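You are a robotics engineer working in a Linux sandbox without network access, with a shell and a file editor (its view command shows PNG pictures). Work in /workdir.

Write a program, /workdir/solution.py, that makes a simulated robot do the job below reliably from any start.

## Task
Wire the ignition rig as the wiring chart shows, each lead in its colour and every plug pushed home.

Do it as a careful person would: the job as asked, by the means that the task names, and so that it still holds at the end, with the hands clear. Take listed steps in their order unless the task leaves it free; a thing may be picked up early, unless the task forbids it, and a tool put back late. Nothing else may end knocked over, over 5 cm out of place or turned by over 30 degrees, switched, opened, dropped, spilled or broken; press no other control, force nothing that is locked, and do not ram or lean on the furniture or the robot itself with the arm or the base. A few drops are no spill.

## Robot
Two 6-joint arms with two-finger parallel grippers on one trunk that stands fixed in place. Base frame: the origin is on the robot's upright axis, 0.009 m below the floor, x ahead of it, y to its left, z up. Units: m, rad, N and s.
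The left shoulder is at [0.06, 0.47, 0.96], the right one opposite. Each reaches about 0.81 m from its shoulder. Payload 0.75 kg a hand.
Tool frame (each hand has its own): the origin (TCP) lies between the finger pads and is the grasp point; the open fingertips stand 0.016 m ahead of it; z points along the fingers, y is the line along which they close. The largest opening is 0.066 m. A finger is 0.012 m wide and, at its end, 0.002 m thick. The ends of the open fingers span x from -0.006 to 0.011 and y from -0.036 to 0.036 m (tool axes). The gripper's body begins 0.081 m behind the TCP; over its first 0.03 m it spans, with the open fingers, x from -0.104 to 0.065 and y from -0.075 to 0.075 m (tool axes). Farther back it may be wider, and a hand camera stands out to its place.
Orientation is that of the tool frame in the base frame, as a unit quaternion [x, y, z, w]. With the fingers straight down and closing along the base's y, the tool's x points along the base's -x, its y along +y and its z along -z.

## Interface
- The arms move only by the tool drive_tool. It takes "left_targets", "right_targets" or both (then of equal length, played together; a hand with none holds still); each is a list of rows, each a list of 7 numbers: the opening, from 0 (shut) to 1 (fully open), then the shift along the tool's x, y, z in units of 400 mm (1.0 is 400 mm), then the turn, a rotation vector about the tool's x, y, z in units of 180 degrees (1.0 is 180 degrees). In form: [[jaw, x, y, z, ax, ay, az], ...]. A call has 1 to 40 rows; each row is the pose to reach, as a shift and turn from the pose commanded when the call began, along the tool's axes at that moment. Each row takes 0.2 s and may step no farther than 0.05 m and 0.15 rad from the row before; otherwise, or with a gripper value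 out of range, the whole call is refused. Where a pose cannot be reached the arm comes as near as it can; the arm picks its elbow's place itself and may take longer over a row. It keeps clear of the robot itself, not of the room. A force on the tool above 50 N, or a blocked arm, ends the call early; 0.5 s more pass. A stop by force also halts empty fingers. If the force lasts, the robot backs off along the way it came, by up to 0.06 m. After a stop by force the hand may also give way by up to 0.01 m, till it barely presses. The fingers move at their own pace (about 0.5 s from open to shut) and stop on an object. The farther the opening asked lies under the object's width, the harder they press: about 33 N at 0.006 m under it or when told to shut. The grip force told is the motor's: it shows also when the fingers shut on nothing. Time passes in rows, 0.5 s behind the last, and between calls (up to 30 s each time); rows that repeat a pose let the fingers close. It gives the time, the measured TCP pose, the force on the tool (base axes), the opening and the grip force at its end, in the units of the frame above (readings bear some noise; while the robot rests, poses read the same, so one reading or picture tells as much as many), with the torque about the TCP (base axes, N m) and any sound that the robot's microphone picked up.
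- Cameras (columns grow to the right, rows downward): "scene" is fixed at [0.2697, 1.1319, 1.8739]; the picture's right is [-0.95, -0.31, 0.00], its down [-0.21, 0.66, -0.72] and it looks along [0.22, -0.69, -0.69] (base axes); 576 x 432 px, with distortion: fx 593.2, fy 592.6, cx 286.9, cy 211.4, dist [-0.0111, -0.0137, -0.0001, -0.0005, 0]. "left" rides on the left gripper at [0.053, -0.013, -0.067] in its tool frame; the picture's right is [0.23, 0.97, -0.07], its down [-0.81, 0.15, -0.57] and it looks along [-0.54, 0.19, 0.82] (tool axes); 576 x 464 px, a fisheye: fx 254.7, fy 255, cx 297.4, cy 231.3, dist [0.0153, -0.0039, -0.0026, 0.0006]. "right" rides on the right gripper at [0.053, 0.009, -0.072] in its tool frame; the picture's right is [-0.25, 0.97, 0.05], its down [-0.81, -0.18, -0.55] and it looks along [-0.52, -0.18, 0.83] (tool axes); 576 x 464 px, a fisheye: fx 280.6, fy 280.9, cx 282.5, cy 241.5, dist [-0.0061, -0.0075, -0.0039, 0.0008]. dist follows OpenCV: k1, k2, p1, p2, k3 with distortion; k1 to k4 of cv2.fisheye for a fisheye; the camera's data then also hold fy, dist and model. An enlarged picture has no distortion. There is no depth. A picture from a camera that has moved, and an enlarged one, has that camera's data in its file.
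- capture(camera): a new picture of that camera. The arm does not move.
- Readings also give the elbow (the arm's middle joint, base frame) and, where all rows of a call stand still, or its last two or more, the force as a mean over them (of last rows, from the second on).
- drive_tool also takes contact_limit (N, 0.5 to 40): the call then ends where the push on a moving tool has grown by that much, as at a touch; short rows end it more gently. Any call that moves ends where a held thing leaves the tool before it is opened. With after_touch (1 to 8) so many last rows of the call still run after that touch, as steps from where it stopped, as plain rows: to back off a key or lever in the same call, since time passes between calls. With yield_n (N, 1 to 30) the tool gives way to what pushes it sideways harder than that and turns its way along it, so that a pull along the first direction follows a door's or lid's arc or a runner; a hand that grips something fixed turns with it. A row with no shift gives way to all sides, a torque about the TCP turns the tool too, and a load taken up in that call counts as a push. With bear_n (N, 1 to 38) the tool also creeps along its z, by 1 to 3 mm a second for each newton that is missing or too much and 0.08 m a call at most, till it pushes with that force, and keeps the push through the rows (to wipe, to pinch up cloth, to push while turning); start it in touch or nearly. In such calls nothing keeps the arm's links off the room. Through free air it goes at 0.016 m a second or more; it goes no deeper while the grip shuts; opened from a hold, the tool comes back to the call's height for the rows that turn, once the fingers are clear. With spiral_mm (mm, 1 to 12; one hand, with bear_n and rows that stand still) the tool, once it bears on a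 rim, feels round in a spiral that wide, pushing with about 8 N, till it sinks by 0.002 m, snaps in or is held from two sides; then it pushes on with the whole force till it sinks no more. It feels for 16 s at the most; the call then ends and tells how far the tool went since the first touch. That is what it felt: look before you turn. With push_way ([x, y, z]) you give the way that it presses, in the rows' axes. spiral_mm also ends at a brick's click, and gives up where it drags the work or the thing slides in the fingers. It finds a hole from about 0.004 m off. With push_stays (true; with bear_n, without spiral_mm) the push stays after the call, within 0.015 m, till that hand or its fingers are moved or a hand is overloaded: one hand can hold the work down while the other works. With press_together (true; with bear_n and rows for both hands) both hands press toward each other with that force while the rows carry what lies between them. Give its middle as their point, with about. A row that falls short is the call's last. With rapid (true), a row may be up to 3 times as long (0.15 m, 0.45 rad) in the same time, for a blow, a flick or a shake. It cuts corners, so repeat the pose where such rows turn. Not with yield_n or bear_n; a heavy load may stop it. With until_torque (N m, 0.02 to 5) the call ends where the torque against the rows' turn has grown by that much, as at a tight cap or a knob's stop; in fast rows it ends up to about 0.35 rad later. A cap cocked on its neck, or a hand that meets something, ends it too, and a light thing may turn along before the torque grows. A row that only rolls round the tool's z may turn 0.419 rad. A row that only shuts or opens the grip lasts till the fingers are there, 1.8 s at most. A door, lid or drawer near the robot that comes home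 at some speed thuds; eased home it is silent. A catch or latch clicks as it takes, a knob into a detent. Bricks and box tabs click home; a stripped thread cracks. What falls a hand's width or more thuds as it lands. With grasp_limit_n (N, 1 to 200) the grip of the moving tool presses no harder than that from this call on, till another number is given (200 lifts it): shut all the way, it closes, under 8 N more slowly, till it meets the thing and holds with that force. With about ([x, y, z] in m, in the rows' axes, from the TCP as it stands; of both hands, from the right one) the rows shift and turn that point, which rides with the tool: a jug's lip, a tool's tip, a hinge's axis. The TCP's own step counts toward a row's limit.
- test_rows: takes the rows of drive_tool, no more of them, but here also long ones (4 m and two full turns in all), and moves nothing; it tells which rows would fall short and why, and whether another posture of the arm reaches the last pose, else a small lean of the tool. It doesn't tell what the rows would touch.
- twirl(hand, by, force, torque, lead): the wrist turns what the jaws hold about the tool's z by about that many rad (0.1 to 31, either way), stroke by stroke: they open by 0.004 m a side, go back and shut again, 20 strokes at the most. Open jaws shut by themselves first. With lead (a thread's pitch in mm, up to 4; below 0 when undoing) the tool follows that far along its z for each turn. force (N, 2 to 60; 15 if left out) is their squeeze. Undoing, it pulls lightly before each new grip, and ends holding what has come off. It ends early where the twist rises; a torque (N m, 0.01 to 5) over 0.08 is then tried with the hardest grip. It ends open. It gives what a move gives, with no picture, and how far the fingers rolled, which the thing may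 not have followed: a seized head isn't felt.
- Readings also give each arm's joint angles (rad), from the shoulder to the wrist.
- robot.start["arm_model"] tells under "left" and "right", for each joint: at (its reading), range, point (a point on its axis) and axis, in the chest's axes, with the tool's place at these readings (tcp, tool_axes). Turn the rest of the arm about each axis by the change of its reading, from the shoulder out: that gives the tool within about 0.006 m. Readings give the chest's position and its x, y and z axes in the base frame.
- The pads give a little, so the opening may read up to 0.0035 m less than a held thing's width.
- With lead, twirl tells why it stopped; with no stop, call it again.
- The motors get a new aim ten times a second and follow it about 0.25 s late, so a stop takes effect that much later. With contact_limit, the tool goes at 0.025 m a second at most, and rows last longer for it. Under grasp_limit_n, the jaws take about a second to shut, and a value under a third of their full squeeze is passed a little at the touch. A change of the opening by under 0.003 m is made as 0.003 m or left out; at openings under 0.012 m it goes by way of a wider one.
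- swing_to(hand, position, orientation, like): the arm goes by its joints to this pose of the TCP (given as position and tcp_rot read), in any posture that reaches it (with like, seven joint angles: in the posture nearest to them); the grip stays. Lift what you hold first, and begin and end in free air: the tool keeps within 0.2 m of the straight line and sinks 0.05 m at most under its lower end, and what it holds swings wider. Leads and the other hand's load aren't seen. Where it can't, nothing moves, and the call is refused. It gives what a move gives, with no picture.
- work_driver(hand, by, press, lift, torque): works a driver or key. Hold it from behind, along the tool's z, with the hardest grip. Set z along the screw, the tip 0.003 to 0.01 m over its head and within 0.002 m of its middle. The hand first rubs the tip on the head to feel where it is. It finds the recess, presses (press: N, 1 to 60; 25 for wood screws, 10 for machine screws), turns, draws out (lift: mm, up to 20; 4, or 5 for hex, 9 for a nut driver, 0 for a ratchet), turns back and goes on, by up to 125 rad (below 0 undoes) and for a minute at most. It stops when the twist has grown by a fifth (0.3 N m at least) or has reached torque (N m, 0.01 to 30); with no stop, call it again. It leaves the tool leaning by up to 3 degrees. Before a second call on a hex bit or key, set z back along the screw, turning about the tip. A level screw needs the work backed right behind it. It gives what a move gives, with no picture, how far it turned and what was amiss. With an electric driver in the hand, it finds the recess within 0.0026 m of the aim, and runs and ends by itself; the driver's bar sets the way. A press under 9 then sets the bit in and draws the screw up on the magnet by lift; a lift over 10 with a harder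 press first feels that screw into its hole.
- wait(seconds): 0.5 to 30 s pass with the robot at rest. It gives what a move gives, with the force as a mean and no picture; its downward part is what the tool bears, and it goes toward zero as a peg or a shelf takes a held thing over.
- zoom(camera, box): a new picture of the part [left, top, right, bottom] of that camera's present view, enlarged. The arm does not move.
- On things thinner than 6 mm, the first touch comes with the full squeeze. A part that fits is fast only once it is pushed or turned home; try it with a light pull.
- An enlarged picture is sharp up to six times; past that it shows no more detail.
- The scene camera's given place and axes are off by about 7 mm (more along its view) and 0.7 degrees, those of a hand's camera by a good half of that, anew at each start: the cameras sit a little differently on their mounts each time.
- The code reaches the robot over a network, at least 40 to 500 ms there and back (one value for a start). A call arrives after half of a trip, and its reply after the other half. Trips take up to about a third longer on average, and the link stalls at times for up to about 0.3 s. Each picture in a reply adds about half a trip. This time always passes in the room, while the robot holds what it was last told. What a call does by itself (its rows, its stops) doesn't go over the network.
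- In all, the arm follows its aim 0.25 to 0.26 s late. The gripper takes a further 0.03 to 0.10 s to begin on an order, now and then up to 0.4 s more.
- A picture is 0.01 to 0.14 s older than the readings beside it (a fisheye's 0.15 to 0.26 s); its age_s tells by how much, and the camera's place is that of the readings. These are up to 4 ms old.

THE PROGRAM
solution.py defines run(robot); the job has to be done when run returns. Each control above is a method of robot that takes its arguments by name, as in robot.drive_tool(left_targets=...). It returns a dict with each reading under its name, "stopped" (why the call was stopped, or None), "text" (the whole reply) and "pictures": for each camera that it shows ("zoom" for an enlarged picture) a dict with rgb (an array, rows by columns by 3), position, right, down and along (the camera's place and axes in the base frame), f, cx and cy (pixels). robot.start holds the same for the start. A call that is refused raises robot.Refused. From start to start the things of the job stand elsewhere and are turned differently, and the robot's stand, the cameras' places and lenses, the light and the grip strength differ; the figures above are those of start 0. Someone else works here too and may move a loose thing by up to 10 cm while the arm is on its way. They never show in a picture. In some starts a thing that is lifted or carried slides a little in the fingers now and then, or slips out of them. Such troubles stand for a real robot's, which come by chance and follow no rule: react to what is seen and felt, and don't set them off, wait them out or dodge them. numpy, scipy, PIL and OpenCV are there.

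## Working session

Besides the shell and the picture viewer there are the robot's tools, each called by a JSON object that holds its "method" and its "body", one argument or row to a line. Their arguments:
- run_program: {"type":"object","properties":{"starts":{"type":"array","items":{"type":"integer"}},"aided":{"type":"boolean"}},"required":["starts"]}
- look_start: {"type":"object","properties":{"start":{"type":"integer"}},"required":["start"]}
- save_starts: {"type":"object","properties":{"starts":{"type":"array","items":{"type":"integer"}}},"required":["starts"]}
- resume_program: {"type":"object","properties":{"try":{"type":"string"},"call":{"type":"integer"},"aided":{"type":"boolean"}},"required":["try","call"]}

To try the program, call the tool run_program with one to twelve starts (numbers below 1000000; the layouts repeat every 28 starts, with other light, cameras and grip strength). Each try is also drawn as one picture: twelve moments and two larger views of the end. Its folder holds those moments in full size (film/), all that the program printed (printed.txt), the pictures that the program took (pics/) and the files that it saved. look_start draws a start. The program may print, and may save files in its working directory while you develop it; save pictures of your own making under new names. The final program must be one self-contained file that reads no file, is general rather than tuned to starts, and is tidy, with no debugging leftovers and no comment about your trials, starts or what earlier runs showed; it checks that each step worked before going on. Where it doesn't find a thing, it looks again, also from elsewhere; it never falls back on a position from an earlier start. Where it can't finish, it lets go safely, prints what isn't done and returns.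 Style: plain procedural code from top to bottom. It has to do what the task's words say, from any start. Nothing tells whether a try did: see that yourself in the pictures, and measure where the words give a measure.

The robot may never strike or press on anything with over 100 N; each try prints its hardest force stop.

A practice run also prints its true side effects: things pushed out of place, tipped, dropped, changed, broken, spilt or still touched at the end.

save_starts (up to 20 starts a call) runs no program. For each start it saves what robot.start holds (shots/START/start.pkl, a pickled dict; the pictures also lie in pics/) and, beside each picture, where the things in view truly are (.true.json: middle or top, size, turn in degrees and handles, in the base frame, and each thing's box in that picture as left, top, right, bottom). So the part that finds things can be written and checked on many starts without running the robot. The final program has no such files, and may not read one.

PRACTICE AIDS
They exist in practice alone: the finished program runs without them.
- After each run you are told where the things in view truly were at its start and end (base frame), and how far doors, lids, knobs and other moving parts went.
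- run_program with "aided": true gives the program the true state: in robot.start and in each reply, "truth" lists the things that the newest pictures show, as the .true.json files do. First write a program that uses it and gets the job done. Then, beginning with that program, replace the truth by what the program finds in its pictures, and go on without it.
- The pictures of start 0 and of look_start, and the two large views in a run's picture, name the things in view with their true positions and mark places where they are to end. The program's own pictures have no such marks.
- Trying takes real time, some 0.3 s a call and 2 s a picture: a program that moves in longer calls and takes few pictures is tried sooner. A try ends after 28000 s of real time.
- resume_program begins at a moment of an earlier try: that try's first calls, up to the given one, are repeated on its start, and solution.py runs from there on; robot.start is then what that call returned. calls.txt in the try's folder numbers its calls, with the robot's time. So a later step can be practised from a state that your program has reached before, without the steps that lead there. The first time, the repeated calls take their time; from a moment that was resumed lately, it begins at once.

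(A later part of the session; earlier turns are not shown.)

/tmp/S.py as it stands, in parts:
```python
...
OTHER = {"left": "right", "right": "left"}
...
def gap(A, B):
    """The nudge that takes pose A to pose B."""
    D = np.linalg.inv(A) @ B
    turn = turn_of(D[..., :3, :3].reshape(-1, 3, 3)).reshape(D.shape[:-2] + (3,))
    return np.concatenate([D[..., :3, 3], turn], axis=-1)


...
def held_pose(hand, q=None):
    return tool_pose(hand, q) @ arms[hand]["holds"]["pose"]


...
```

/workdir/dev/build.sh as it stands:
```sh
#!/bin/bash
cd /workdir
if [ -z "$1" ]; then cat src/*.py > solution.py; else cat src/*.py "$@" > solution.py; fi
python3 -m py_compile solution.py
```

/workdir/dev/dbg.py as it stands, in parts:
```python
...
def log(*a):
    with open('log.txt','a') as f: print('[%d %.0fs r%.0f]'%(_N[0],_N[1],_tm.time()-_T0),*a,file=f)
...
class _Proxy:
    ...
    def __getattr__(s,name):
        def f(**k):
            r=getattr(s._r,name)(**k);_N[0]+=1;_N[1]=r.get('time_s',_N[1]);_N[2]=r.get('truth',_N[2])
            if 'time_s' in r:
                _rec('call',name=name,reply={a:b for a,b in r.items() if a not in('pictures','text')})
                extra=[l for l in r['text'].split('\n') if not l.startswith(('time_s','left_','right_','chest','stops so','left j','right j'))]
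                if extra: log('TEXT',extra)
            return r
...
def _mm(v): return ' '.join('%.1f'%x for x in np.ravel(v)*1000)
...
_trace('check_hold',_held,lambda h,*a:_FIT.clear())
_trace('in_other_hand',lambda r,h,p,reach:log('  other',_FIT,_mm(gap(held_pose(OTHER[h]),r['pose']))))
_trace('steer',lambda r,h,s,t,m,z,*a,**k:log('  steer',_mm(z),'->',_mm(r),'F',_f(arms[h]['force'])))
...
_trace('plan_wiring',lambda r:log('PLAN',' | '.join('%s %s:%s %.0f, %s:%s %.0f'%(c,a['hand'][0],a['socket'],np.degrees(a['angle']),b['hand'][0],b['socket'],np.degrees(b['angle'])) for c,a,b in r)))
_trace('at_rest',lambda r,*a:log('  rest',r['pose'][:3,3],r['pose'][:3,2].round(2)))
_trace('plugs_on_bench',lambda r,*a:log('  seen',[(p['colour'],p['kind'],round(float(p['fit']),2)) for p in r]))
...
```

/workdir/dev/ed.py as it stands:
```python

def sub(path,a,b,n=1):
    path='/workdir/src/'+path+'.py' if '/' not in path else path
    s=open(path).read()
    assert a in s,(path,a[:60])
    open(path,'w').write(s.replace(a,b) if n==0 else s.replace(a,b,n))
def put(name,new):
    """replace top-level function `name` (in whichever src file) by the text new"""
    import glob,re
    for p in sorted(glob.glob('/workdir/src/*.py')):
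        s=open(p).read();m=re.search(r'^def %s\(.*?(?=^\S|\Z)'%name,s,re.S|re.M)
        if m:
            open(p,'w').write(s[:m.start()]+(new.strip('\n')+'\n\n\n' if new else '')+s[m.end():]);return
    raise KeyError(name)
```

```bash
cd /workdir && cat src/80_plugging.py src/85_plan.py src/90_main.py
```

```text
# ---------------------------------------------------------------- plugging in

STIFFNESS = np.array([100, 240, 235, 50, 100, 20])  # of the joints, N m / rad
ROOM_TO_PLUG = np.array([0.008, 0.002, -0.001, 0.002, 0.008])  # that the hand needs at each stage


def over_socket(hand, socket, turn, height):
    """The tool pose that has the held plug's tip upright at a height over a socket's mouth."""
    mouth = pose(seat_of(socket)[:3, :3], on_rig(SOCKETS[socket]) + UP * height)
    return tool_round(mouth, arms[hand]["holds"]["pose"], turn)


def ways_in(hand, socket):
    """For each turn about a socket the postures before it, over it, at home and drawn back, and their merit."""
    over = over_socket(hand, socket, TURNS, 0.008)
    home = over_socket(hand, socket, TURNS, -measure(plug_for(socket), "pin"))
    poses = np.stack([shifted(backed(over, 0.04), UP * 0.02), over, home, backed(home, 0.03), backed(home, 0.07)], axis=1)
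    q, merit = merits(hand, poses, ROOM_TO_PLUG)
    lead = arch(socket)
    merit += 100 * np.minimum(unwound(hand, q[:, 2], unit(lead[-1] - lead[0])) - 0.025, 0)
    merit += 60 * np.minimum(past_palm(hand, q[:, 2], lead) - 0.02, 0)
    from_leads = room_from_leads(hand, q[:, 1:]).min(axis=1)
    return q, merit + 60 * np.minimum(from_leads, 0.025) + 250 * np.minimum(from_leads, 0)


def with_twist(merit):
    """A turn is worth less where those next to it are worse, since the plug is twisted as it goes in."""
    beside = [np.maximum(np.minimum(np.roll(merit, k, axis=-1), np.roll(merit, -k, axis=-1)), merit - 3) for k in (1, 2)]
    return np.minimum.reduce([merit, beside[0], 0.75 * merit + 0.25 * beside[1]])


def sits_well(hand):
    """Whether a hand holds the plug that is its part, and in a way that will do for it."""
    part, holds = job["parts"][hand], arms[hand]["holds"]
    proud, shallow = hold_of(hand)
    if holds["kind"] != part["kind"] or not part["socket"]:
        return holds["kind"] == part["kind"] and holds["by_pin"]
    angle = np.arctan2(holds["pose"][0, 2], holds["pose"][2, 2])
    return (0.012 < proud < 0.026 and shallow < 0.008 and 0.65 < angle < (1.08 if part["kind"] == "long" else 1.37)
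            and with_twist(ways_in(hand, part["socket"])[1]).max() > part["merit"] - 2 - job["setbacks"])


def good_turns(hand, socket):
    """The best few turns of a hand about its socket, with their postures and merits."""
    q, merit = ways_in(hand, socket)
    merit = with_twist(merit)
    good = [k for k in np.argsort(-merit)[:8] if merit[k] >= merit.max() - 0.6 * (1 + job["setbacks"])]
    return TURNS[good], q[good], merit[good]


def bring_one(hand, socket):
    """Bring a hand before its socket; gives its turn about that."""
    turns, q, merit = good_turns(hand, socket)
    merit += 200 * np.minimum(room_for_both({hand: q[:, 0]}) - 0.008, 0)
    return turns[travel_to_best({hand: q[:, 0]}, merit, "reach the " + socket, 0.6)]


def bring_both(hand, socket):
    """Bring a hand before its socket, and the other to wait where the lead is slack."""
    other, partner = OTHER[hand], lead_of(socket)[1]
    turns, q, merit = good_turns(hand, socket)
    reach = 0.62 * LEADS[job["colour"]][0] * size()
    pin_side = np.sign(arms[other]["holds"]["pose"][0, 2])
    waiting = np.array([pose(axes(-UP * np.cos(lean) - heading(turn + aside) * np.sin(lean), pin_side * heading(turn + aside)),
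                             on_rig(SOCKETS[socket]) + UP * 0.04 + reach * (heading(turn) * np.cos(rise) + UP * np.sin(rise)))
                        for turn in TURNS[::2] for rise in (0.1, 0.4, 0.7) for aside in (-1, 0, 1) for lean in (0.4, 0.8)])
    other_q, other_merit = merits(other, waiting[:, None], 0.015)
    other_merit -= 10 * length((waiting[:, :3, 3] - on_rig(SOCKETS[partner])) * [1, 1, 0])
    other_q, other_merit = other_q[np.isfinite(other_merit)], other_merit[np.isfinite(other_merit)]
    rooms = np.array([room_for_both({hand: stages[::2], other: other_q}, [other]).min(axis=1) for stages in q])
    total = np.where(rooms > 0.008, merit[:, None] + 0.5 * other_merit + 100 * np.minimum(rooms, 0.035), -np.inf)
    own, others = np.indices(total.shape).reshape(2, -1)
    choice = travel_to_best({hand: q[own, 0], other: other_q[others, 0]}, 3 * total.ravel(), "bring a lead to the rig", 0.7)
    return turns[own[choice]]


def mouth_by_sight(hand, socket):
    """Where a socket's mouth is by the hand's own readings, as its camera sees the rig now."""
    mouth = on_rig(SOCKETS[socket])
    view = look(hand, mouth, 0.7)
    assumed = view["pose"]
    marks = locate(view)
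    return placed(assumed @ np.linalg.inv(view["pose"]), mouth), marks


def steer(hand, socket, turn, mouth, height, pace=0.3):
    move_to(hand, shifted(over_socket(hand, socket, turn, height), mouth - on_rig(SOCKETS[socket])), pace=pace)
    return held_pose(hand)[:3, 3] - mouth


def bear(hand, socket, turn, mouth, force, twists=0):
    """Press the held plug straight down (or pull it up) with about this force, twisting it to and fro.

    Gives where its tip then is from the mouth.
    """
    arm = arms[hand]
    tip = held_pose(hand)[:3, 3]
    turns = turn + 0.1 * np.sin(np.arange(8 * twists + 1) * np.pi / 4)
    T = shifted(over_socket(hand, socket, turns, tip[2] - mouth[2]), mouth - on_rig(SOCKETS[socket]))
    q, way = joints_for(hand, T[0]), joints_for(hand, shifted(T, -UP * 0.002 * np.sign(force)))
    load = np.concatenate([-UP, np.cross(tip - tool_pose(hand)[:3, 3], -UP)]) * force
    arm["going"] = np.clip((way[0] - q) / 0.0008, -1, 1)
    sag, friction = sag_and_friction(hand, q)
    way += sag + arm["trim"][0] + friction * arm["going"] + joint_effects(hand, q).T @ load / STIFFNESS
    send({hand: [arm["command"] + (way[0] - arm["command"]) * share for share in (0.35, 0.7)] + [*way, way[-1]]})
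    return held_pose(hand)[:3, 3] - mouth


def find_hole(hand, socket, turn):
    """Set the pin's tip into the socket's mouth; gives where the mouth is by the hand's readings."""
    mouth = on_rig(SOCKETS[socket])
    for attempt in range(8):
        steer(hand, socket, turn, mouth, 0.008)
        check_hold(hand)
        mouth, _ = mouth_by_sight(hand, socket)
        mouth = mouth + heading(attempt * 2.4) * 0.0015 * (attempt > 1)
        for height in (0.005, 0.0035, 0.0025, 0.002, 0.0015, 0.0012, 0.001):
            if length(steer(hand, socket, turn, mouth, height)[:2]) < 0.0007 and height < 0.004:
                break
        tip = steer(hand, socket, turn, mouth, -0.003)
        if tip[2] > -0.0018:
            tip = bear(hand, socket, turn, mouth, 1.5)
        if tip[2] < -0.0018 and length(tip[:2]) < 0.003:
            return mouth + tip * [1, 1, 0]
    raise Trouble("the hole of the %s was not found" % socket)


def grip_anew(hand, socket, turn, mouth):
    """Take a fresh hold of a plug that stands in its socket."""
    holds = arms[hand]["holds"]
    height = bear(hand, socket, turn, mouth, 0)[2]
    set_jaw(hand, arms[hand]["opening"] + 0.009)
    holds["pose"] = plug_in_hand(holds["kind"], np.arccos(holds["pose"][2, 2]))
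    for _ in range(2):
        steer(hand, socket, turn, mouth, height)
    close_on(hand, holds["kind"], held_pose(hand))


def push_home(hand, socket, turn, mouth):
    """Push and twist a plug in until it snaps home, or is seen to be all the way in and goes no deeper."""
    pin = measure(plug_for(socket), "pin")
    force, depth = 7, 0
    for _ in range(24):
        tip = bear(hand, socket, turn, mouth, force, 2 * (depth > 0.006 and force < 21))
        if "snap" in job["heard"] and -tip[2] > pin - 0.003:
            return True
        check_hold(hand)
        before, depth = depth, mouth[2] - held_pose(hand)[2, 3]
        if depth > pin and force > 24:
            return True
        if depth > 0.006:
            mouth = mouth + (held_pose(hand)[:3, 3] - mouth) * [0.7, 0.7, 0]
            if placed(np.linalg.inv(arms[hand]["holds"]["pose"]), [0.011, 0, 0.016])[2] > -pin - 0.0005:
                grip_anew(hand, socket, turn, mouth)
        if depth - before < 0.0012 or force < 11:
            if force > 30:
                break
            force += 2 if force < 21 else 4
    return False


def as_it_stands(hand, socket):
    """The hand's turn about a socket in which its plug stands, and where the mouth is by its readings."""
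    T = held_pose(hand)
    R = seat_of(socket)[:3, :3].T @ T[:3, :3]
    return np.arctan2(R[1, 0], R[0, 0]), np.append(T[:2, 3], on_rig(SOCKETS[socket])[2])


def draw_out(hand, socket):
    """Pull the held plug straight out of a socket."""
    turn, mouth = as_it_stands(hand, socket)
    for force in (4, 7, 9, 11, 11, 13, 13, 15, 15, 18, 18, 21, 24, 27, 30):
        if bear(hand, socket, turn, mouth, -force, 1)[2] > -0.003:
            steer(hand, socket, turn, mouth, 0.02)
            return
    bear(hand, socket, turn, mouth, 0)
    raise Trouble("the plug sticks in the " + socket)


def take_seated(hand, socket):
    """Take hold of a plug that stands in a socket."""
    kind = plug_for(socket)
    held = plug_in_hand(kind, job["parts"][hand]["angle"])
    set_jaw(hand, width_at(kind, False) + 0.007)
    job["plugged"].remove(socket)
    arms[hand]["holds"] = dict(kind=kind, pose=held)
    q, merit = ways_in(hand, socket)
    arms[hand]["holds"] = None
    job["plugged"].append(socket)
    choice = best_of(with_twist(merit), "reach the " + socket)
    take(hand, dict(kind=kind, pose=seat_of(socket)), held, q[choice, 4], at_rest, 0.007)
    job["plugged"].remove(socket)
    job["loose"].discard(socket)


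def seat(hand, socket, turn, mouth):
    """Push the plug home that has its pin in a socket, and leave it there."""
    if not push_home(hand, socket, turn, mouth):
        raise Trouble("the plug does not go home in the " + socket)
    job["plugged"].append(socket)
    bear(hand, socket, turn, held_pose(hand)[:3, 3], 0)
    let_go(hand, 0.009)
    travel({hand: rest_posture(hand)})


def plug_in(hand, socket, turn):
    seat(hand, socket, turn, find_hole(hand, socket, turn))


# ---------------------------------------------------------------- planning

GRIP_ANGLES = np.radians([43, 48, 58, 65, 72])  # between the fingers and the pin


def ways_past_others(hand, socket):
    """The posture and merit of each grip angle and turn at a socket, and what each lead yet to come takes from that."""
    kind = plug_for(socket)
    bare, losses = np.zeros((len(GRIP_ANGLES), len(TURNS))), np.zeros((len(WIRING), len(GRIP_ANGLES), len(TURNS)))
    as_it_is, postures = dict(arms[hand]), []
    for k, angle in enumerate(GRIP_ANGLES):
        arms[hand].update(jaw=0, opening=2 * measure(kind, "radius") + 0.004,
                          holds=dict(kind=kind, pose=plug_in_hand(kind, angle)))
        q, merit = ways_in(hand, socket)
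        bare[k] = merit - 25 * (angle - (0.82 if kind == "long" else 1.15)) ** 2 - 9 * (kind != "long" and angle < 1)
        postures.append(q[:, 0])
        able = np.isfinite(merit)
        middles, radii = balls(hand, q[able])
        for n, (_, *sockets) in enumerate(WIRING):
            if socket not in sockets and not is_wired(*sockets) and able.any():
                room = ((room_at(middles, sockets) - radii).min(axis=-1) - ROOM_TO_PLUG).min(axis=1)
                from_lead = apart(middles, radii, arch(sockets[0]), 0.004).min(axis=1)
                losses[n, k, able] = (np.where(room > 0, 400 * np.maximum(0.005 - room, 0), np.inf)
                                      + 100 * np.maximum(0.025 - from_lead, 0) + 250 * np.maximum(-from_lead, 0))
    arms[hand] = as_it_is
    return np.array(postures), bare, losses


def plan_wiring():
    """The order of the open leads, with the hand and the grip angle for each socket, that leaves the hands most room."""
    wired = frozenset(n for n, (_, *sockets) in enumerate(WIRING) if is_wired(*sockets))
    standing, job["plugged"] = job["plugged"], [socket for n in wired for socket in WIRING[n][1:]]
    turn_to(None, [])
    ways = {(hand, socket): ways_past_others(hand, socket) for hand in HANDS for socket in SOCKETS if socket not in job["plugged"]}
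    job["plugged"] = standing
    plans = {wired: (0, [])}
    for _ in range(len(WIRING) - len(wired)):
        longer = {}
        for done, (cost, steps) in plans.items():
            for n in set(range(len(WIRING))) - done:
                colour, *sockets = WIRING[n]
                ends = [[], []]
                for k, socket in enumerate(sockets):
                    for hand in HANDS:
                        postures, bare, losses = ways[hand, socket]
                        merit = with_twist(bare - losses[list(done)].sum(axis=0))
                        best = np.unravel_index(merit.argmax(), merit.shape)
                        ends[k].append(dict(hand=hand, socket=socket, kind=plug_for(socket), merit=merit[best],
                                            angle=GRIP_ANGLES[best[0]], posture=postures[best]))
                for second in ends[0]:
                    for first in ends[1]:
                        total = (cost + sum(np.exp(1.5 - max(end["merit"], -9) / 2) for end in (first, second))
                                 - 0.3 * (first["kind"] == "bullet") * len(done)
                                 + (first["hand"] == second["hand"]) * (0.3 if colour == "red" else 3))
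                        if total < longer.get(done | {n}, [np.inf])[0]:
                            longer[done | {n}] = (total, steps + [(colour, first, second)])
        plans = longer
    return plans.popitem()[1][1]


# ---------------------------------------------------------------- the job

# Where the left hand looks for leads, in the rig's frame; the right hand's places mirror these.
LOOKOUTS = np.array([(-0.06, 0.33, 0), (-0.24, 0.33, 0), (-0.29, 0.06, 0), (0.05, 0.33, 0), (-0.14, 0.48, 0),
                     (-0.2, 0.1, 0.06), (-0.03, 0.13, 0.08), (-0.2, -0.08, 0.06), (-0.3, 0.45, 0), (-0.1, 0.3, 0.04)])


def survey(hand, target):
    """The plugs that lie round a place; above the bench, only those of the lead in work."""
    out = (target - arms[hand]["shoulder"]) * [1, 1, 0]
    travel({OTHER[hand]: rest_posture(OTHER[hand])})
    set_jaw(hand, JAW_SPAN)
    try:
        watch(hand, target, max(0.05, length(out) - 0.52), 0.33)
    except Trouble:
        return []
    if target[2] < bench() + 0.03:
        return plugs_on_bench(look(hand, target, 0.7), target)
    view = look(hand, target, 0.55)
    return [plug for kind in PLUGS if job["colour"] in COLOURS[kind] for plug in plugs_near(view, kind, job["colour"], target)]


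def find_plug():
    """Look round the rig for a plug of the lead in work that a hand can take: gives hand, plug and plugs near it."""
    colour = job["colour"]
    hands = HANDS[::1 if SOCKETS[job["sockets"][1]][1] > 0 else -1]
    travel({hands[1]: rest_posture(hands[1])})
    follow_rig(hands[0])
    for hand in hands:
        known = [grip_point(plug) for seer, plug in job["lying"] if seer == hand and plug["colour"] == colour]
        lookouts = np.roll(LOOKOUTS, -{"red": 0, "blue": 2}.get(colour, 1), axis=0)
        for target in known[:1] + list(on_rig(lookouts * [1, SIDE[hand], 1])):
            plugs = survey(hand, target)
            rated = [(grasp_merits(taker, plug, plugs)[1].max() - 1.5 * (taker != hand), taker, plug)
                     for plug in plugs if plug["colour"] == colour for taker in HANDS]
            merit, taker, plug = max(rated, key=lambda item: item[0], default=(-np.inf, None, None))
            job["lying"] = ([(hand, other) for other in plugs if other is not plug and not is_wrong_end(other["kind"])]
                            + [item for item in job["lying"] if length(grip_point(item[1]) - target) > 0.2])
            if merit > -10:
                return taker, plug, plugs
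    raise Trouble("no %s lead was found" % colour)


def next_step(first, second):
    """Do what comes next for a lead, by what the hands hold and what is plugged in."""
    standing = sorted((part for part in (first, second) if part["socket"] in job["plugged"]),
                      key=lambda part: part["socket"] not in job["loose"])
    part = standing[0] if standing and not holders() else second if first in standing else first
    hand, socket = part["hand"], part["socket"]
    job["parts"] = {hand: part, OTHER[hand]: second if second["hand"] != hand else dict(second, socket=None)}
    if standing and not holders():
        take_seated(hand, socket)
        if len(standing) == 2:
            seat(hand, socket, *as_it_stands(hand, socket))
        else:
            draw_out(hand, socket)
    elif not holders():
        pick_up(*find_plug())
    elif len(holders()) == 2:
        if not sits_well(hand):
            let_hang()
            raise Trouble("a plug does not sit well in the hand")
        plug_in(hand, socket, bring_both(hand, socket))
    elif standing and holders() == [hand] and sits_well(hand):
        plug_in(hand, socket, bring_one(hand, socket))
    elif not standing and is_wrong_end(arms[holders()[0]]["holds"]["kind"]):
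        lay_down(holders()[0])
    elif not standing and job["parts"][OTHER[holders()[0]]]["socket"] and sits_well(holders()[0]):
        take_hanging(OTHER[holders()[0]])
    else:
        hand_over(OTHER[holders()[0]])


def recover():
    """After a setback: take the empty hands out of the way and see what the others hold."""
    wait(1)
    for hand in HANDS:
        if not arms[hand]["holds"] or arms[hand]["opening"] < 0.001:
            let_go(hand, 0.01)
            travel({hand: rest_posture(hand)})
    for hand in holders():
        check_hold(hand)
        if sunk(held_pose(hand)[None, :3, 3])[0]:
            draw_out(hand, min(job["sockets"], key=lambda socket: length(seat_of(socket)[:3, 3] - held_pose(hand)[:3, 3])))


def free_hands():
    """Put down whatever the hands hold and take them away from the rig."""
    for attempt in range(4):
        try:
            if len(holders()) == 2 and attempt < 2:
                let_hang()
            for hand in holders():
                lay_down(hand) if attempt < 3 else let_go(hand, 0.02)
            for hand in HANDS:
                travel({hand: rest_posture(hand)})
            return
        except (Trouble, job["robot"].Refused) as trouble:
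            note(trouble)


def is_wired(*sockets):
    return all(socket in job["plugged"] and socket not in job["loose"] for socket in sockets)


def turn_to(colour, sockets):
    """Make a lead the one in work; the others on the rig are things to keep clear of."""
    leads = [arch(a) for _, a, b in WIRING if {a, b} <= set(job["plugged"]) - set(sockets)]
    job.update(colour=colour, sockets=sockets, leads=np.reshape(leads, (-1, 3)), setbacks=0)


def wire(colour, first, second):
    """Try to put one lead in, with some patience for setbacks, and more once a plug of it is in."""
    turn_to(colour, [first["socket"], second["socket"]])
    recovered = 0
    for _ in range(20):
        try:
            if recovered < job["setbacks"] < 9:
                recovered = job["setbacks"]
                recover()
            if is_wired(*job["sockets"]) or job["setbacks"] > (6 if is_wired(first["socket"]) else 3):
                break
            next_step(first, second)
        except (Trouble, job["robot"].Refused) as trouble:
            note(trouble)
    free_hands()
    turn_to(None, [])
    return is_wired(first["socket"], second["socket"])


def state_of(hand, camera, socket):
    """What a camera sees at a socket: a plug that is "home" or "loose", an "empty" hole, or nothing for sure."""
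    kind, home = plug_for(socket), seat_of(socket)
    view = dict(look_at_plug(hand, dict(kind=kind, pose=home), 0.015)[0], pose=camera)
    T, fit = best_fit([view], kind, [shifted(home, UP * z) for z in (0, 0.004, 0.008, 0.013)],
                      spread_of(home, (0.001, 0.001, 0.005), 0.03), 0.003)
    if fit > 0.55 and T[2, 3] < home[2, 3] + 0.0015:
        return "home"
    if fit > 0.7:
        return "loose"
    points, tangents = ring(HOLES[kind])
    return "empty" if outline_shift(view, *outline(view, on_rig(points + SOCKETS[socket]), tangents @ rig_frame()[:3, :3].T))[1] > 0.7 else None


def inspect():
    """Look at the plugs from several sides until each has been seen to be home; note those that are loose or out."""
    states = {socket: [] for socket in job["plugged"]}
    for hand, bearing in (("left", -1.2), ("right", 1.2), ("left", -0.3), ("right", 0.3), ("left", -1.8), ("right", 1.8)):
        doubtful = [socket for socket in states if "home" not in states[socket]]
        if not doubtful:
            break
        try:
            travel({OTHER[hand]: rest_posture(OTHER[hand])})
            set_jaw(hand, JAW_SPAN)
            watch(hand, on_rig(np.mean([SOCKETS[socket] for socket in doubtful], axis=0)), 0.27, 0.17, heading(bearing))
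            view = look(hand, on_rig([-0.07, 0, 0.1]), 0.75)
            if len(locate(view)) > 4:
                for socket in doubtful:
                    states[socket].append(state_of(hand, view["pose"], socket))
        except (Trouble, job["robot"].Refused) as trouble:
            note(trouble)
    job["plugged"] = [socket for socket, seen in states.items() if "home" in seen or "loose" in seen or "empty" not in seen]
    job["loose"] = {socket for socket, seen in states.items() if "loose" in seen and "home" not in seen}
    free_hands()


def note(trouble):
    job["setbacks"] += 1
    print("Setback: %s." % trouble)


def run(robot):
    try:
        begin(robot)
        find_rig()
        for hand in HANDS:
            calibrate_arm(hand)
        for attempts in (3, 2, 2, 1):
            if is_wired(*SOCKETS):
                break
            for step in plan_wiring():
                for _ in range(attempts):
                    if wire(*step):
                        break
            inspect()
    except (Trouble, robot.Refused) as trouble:
        note(trouble)
    for colour, a, b in WIRING:
        if not is_wired(a, b):
            print("Not done: the %s lead from the %s to the %s." % (colour, a, b))
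```

```bash
cd /workdir && cat src/60_setup.py && sed -n 1,60p src/40_rig.py
```

```text
# ---------------------------------------------------------------- getting ready

def gaze(hand, eye, target, back):
    """The tool pose whose camera stands at eye and sees the target past the fingertips."""
    R = axes(np.asarray(target) - eye, back) @ about(1, 0.2)
    return pose(R, eye - R @ mount_of(hand)[:3, 3])


def rest_posture(hand):
    return joints_for(hand, pose(axes(-UP, [-1, 0, 0]), [0.33, 0.42 * SIDE[hand], 1.1]))


def begin(robot):
    """Take over both arms from where they start."""
    start = robot.start
    job.clear()
    job.update(robot=robot, rig=np.array([0.55, 0, 0.74, 0, 1]), plugged=[], loose=set(), sightings=[], sockets=[],
               lying=[], tried=[], leads=np.zeros((0, 3)), setbacks=0, chance=np.random.default_rng(0),
               doubt=np.diag(np.concatenate([RIG_SPREAD, ERROR_SPREAD, ERROR_SPREAD]) ** 2))
    for hand in HANDS:
        model, lens = start["arm_model"][hand], start["pictures"][hand]
        arms[hand] = dict(shoulder=np.round(np.add(start["chest position"], model["point"][1]), 3), lens=lens,
                          range=np.array(model["range"])[JOINTS], errors=np.zeros(14), trim=np.zeros((2, 6)),
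                          jaw=JAW_SPAN, holds=None)
    take_readings(start)
    for hand in HANDS:
        arms[hand]["mount"] = np.linalg.inv(tool_pose(hand)) @ given_pose(arms[hand]["lens"])
    for hand in HANDS:
        swing(hand, rest_posture(hand))


def find_rig():
    """Look over the bench, from several places if need be, until the rig is recognised."""
    for hand, eye in (("left", (0.33, 0.1, 1.17)), ("right", (0.33, -0.1, 1.17)), ("left", (0.42, 0.25, 1.2)),
                      ("right", (0.42, -0.25, 1.2))):
        target = np.array([0.52, eye[1] / 3, 0.85])
        move({OTHER[hand]: rest_posture(OTHER[hand])})
        move_to(hand, gaze(hand, np.array(eye), target, [-1, 0, 0]))
        view = look(hand, target, 1.0)
        job["rig"] = job["spotted"] = spot_rig(view)
        if calibrate(view):
            return
    raise Trouble("the rig was not found")


def calibrate_arm(hand):
    """Look at the rig with the wrist turned in many ways."""
    s = SIDE[hand]
    move({OTHER[hand]: rest_posture(OTHER[hand])})
    good = 0
    for x, y, z, back in ((0.3, 0.05, 1.08, 2.2), (0.22, 0.15, 1.02, 3.3), (0.32, 0.3, 1.05, 3.2),
                          (0.45, 0.33, 1.1, 1.6), (0.53, 0.2, 1.12, 0.9), (0.45, 0.1, 1.14, 0.4),
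                          (0.4, 0.1, 1.12, 2.0), (0.36, 0.1, 1.1, 4.0), (0.27, 0.2, 1.12, 2.6),
                          (0.4, 0.25, 1.15, 2.4), (0.25, 0.0, 1.1, 3.0), (0.48, 0.25, 1.15, 1.3)):
        target = on_rig([-0.09, 0.02 * s, 0.1])
        T = gaze(hand, np.array([x, y * s + target[1] / 2, z]), target, heading(back * s))
        if good < 8 and ease_of(hand, joints_for(hand, T)) > 0:
            move_to(hand, T)
            good += calibrate(look(hand, target, 0.75))
    if good < 4:
        raise Trouble("the %s arm could not be calibrated" % hand)


def follow_rig(hand):
    """See that the rig is where it was, and take its new place if it has been moved."""
    target, before = on_rig([-0.07, 0, 0.1]), job["rig"]
    for bearing in (0, -0.8, 0.6):
        watch(hand, target, 0.16, 0.32, heading(bearing * SIDE[hand]))
        view = look(hand, target, 0.85)
        spread = camera_spread(view) + spread_of(view["pose"], (0.015, 0.015, 0), (0, 0, 0.05))
        found = []
        for guess in (before, np.append(spot_rig(view)[:4], size())):
            job["rig"], located = guess, dict(view)
            count = len(locate(located, spread))
            seen = view["pose"] @ np.linalg.inv(located["pose"]) @ rig_frame()
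            found.append((count, np.array([*seen[:2, 3], bench(), np.arctan2(seen[1, 0], seen[0, 0]), size()])))
        count, now = found[found[1][0] > found[0][0] + 2]
        job["rig"] = now if count > 7 and length((now - before) * [1, 1, 0, 0.15, 0]) > 0.018 else before
        if count > 7:
            return
    raise Trouble("the rig is not seen")


# ---------------------------------------------------------------- the rig
# The rig's frame lies on the bench under the middle of the row of cylinders, with x away from the
# distributor and y toward cylinder 1. Its measures are those of a rig of size 1.

SOCKETS = {name: np.array(place) / 1000 for name, place in {
    "cylinder 1": (0, 132, 108), "cylinder 2": (0, 44, 108), "cylinder 3": (0, -44, 108),
    "cylinder 4": (0, -132, 108), "far left tower": (-126.4, -24.1, 132), "far right tower": (-126.4, -68.1, 132),
    "near left tower": (-170.4, -24.1, 132), "near right tower": (-170.4, -68.1, 132),
    "centre tower": (-148.4, -46.1, 138.1), "coil tower": (-136.2, 71.6, 142.2), "coil plus": (-162.8, 94.1, 133),
    "coil minus": (-162.8, 49.1, 133), "feed": (-148.3, 158.6, 88), "points": (-148.3, -117.7, 88)}.items()}
WIRING = [("red", "cylinder 1", "far left tower"), ("red", "cylinder 2", "near left tower"),
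          ("red", "cylinder 3", "far right tower"), ("red", "cylinder 4", "near right tower"),
          ("blue", "coil tower", "centre tower"), ("green", "points", "coil minus"), ("yellow", "feed", "coil plus")]
HOLES = {"long": 0.0063, "short": 0.0043, "bullet": 0.003}


def plug_for(socket):
    return "long" if "cylinder" in socket else "short" if "tower" in socket else "bullet"


def lead_of(socket):
    """The colour of a socket's lead, and the socket at its other end."""
    return next((colour, b if socket == a else a) for colour, a, b in WIRING if socket in (a, b))


def ring(radius, count=32):
    out = heading(np.arange(count) * 2 * np.pi / count)
    return out * radius, np.cross(UP, out)


def polygon(corners, count):
    sides = np.roll(corners, -1, axis=0) - corners
    share = (np.arange(count)[:, None] + 1) / (count + 1)
    return (corners[:, None] + sides[:, None] * share).reshape(-1, 3), np.repeat(unit(sides), count, axis=0)


def oblong(a, b):
    return polygon(np.array([[a, b, 0], [-a, b, 0], [-a, -b, 0], [a, -b, 0]]), 8)


# Flat marks by which the rig is seen: name, middle, outline and how exact (m) each is.
MARKS = [(name, place, ring(HOLES[plug_for(name)]), 0.0001) for name, place in SOCKETS.items()]
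MARKS += [("label", (0, 0.1627 - 0.088 * k, 0.104), oblong(0.0131, 0.0101), 0.0001) for k in range(4)]
MARKS += [("label", (-0.1463, -0.0123, 0.1136), oblong(0.0068, 0.0054), 0.0001),
          ("label", (-0.181, 0.1586, 0.0726), oblong(0.0071, 0.0202), 0.0001)]
MARKS += [("bolt", (x, y, 0.0227), polygon(ring(0.006, 6)[0], 4), 0.0007) for x in (-0.0744, -0.2003)
          for y in (-0.1903, 0.1903)]
MARKS += [("bolt", (x, 0.082 * k, 0.1144), polygon(ring(0.005, 6)[0], 4), 0.0007) for x in (-0.046, 0.046)
          for k in range(-2, 3)]

JOINT_PLAY = np.array([0.014, 0.002, 0.002, 0.004, 0.004, 0.004])
ERROR_SPREAD = np.array([0.02] * 3 + [0.06] * 3 + [0.005] * 2 + [0.004] * 3 + [0.007] * 3)
RIG_SPREAD = np.array([0.02, 0.02, 0.015, 0.05, 0.05])


def rig_frame(rig=None):
    x, y, z, yaw, size = job["rig"] if rig is None else rig
    return pose(about(2, yaw) * size, [x, y, z])
```

```bash
cd /workdir && python3 - <<'E'
import sys; sys.path.insert(0,'dev')
from ed import *
p='/workdir/dev/dbg.py'
sub(p,"log('  other',_FIT,_mm(gap(held_pose(OTHER[h]),r['pose']))))","log('  other',_FIT,r and _mm(gap(held_pose(OTHER[h]),r['pose']))))")
sub(p,"log('  rest',r['pose'][:3,3],r['pose'][:3,2].round(2)))","log('  rest',*((r['pose'][:3,3],r['pose'][:3,2].round(2)) if r else ('None',))))")
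sub(p,"            r=getattr(s._r,name)(**k);","            if _tm.time()-_T0>6000: raise RuntimeError('Error: real-time cap')\n            r=getattr(s._r,name)(**k);")
E
grep -n "print\|note(" src/*.py | head -20; dev/build.sh dev/dbg.py && echo ok; rm -rf dev/src_024; cp -r src dev/src_024; df -h /workdir | tail -1; nproc
```

```text
src/90_main.py:99:            note(trouble)
src/90_main.py:125:            note(trouble)
src/90_main.py:161:            note(trouble)
src/90_main.py:167:def note(trouble):
src/90_main.py:169:    print("Setback: %s." % trouble)
src/90_main.py:187:        note(trouble)
src/90_main.py:190:            print("Not done: the %s lead from the %s to the %s." % (colour, a, b))
ok
/dev/vda        252G  5.8G   76G   8% /
2
```

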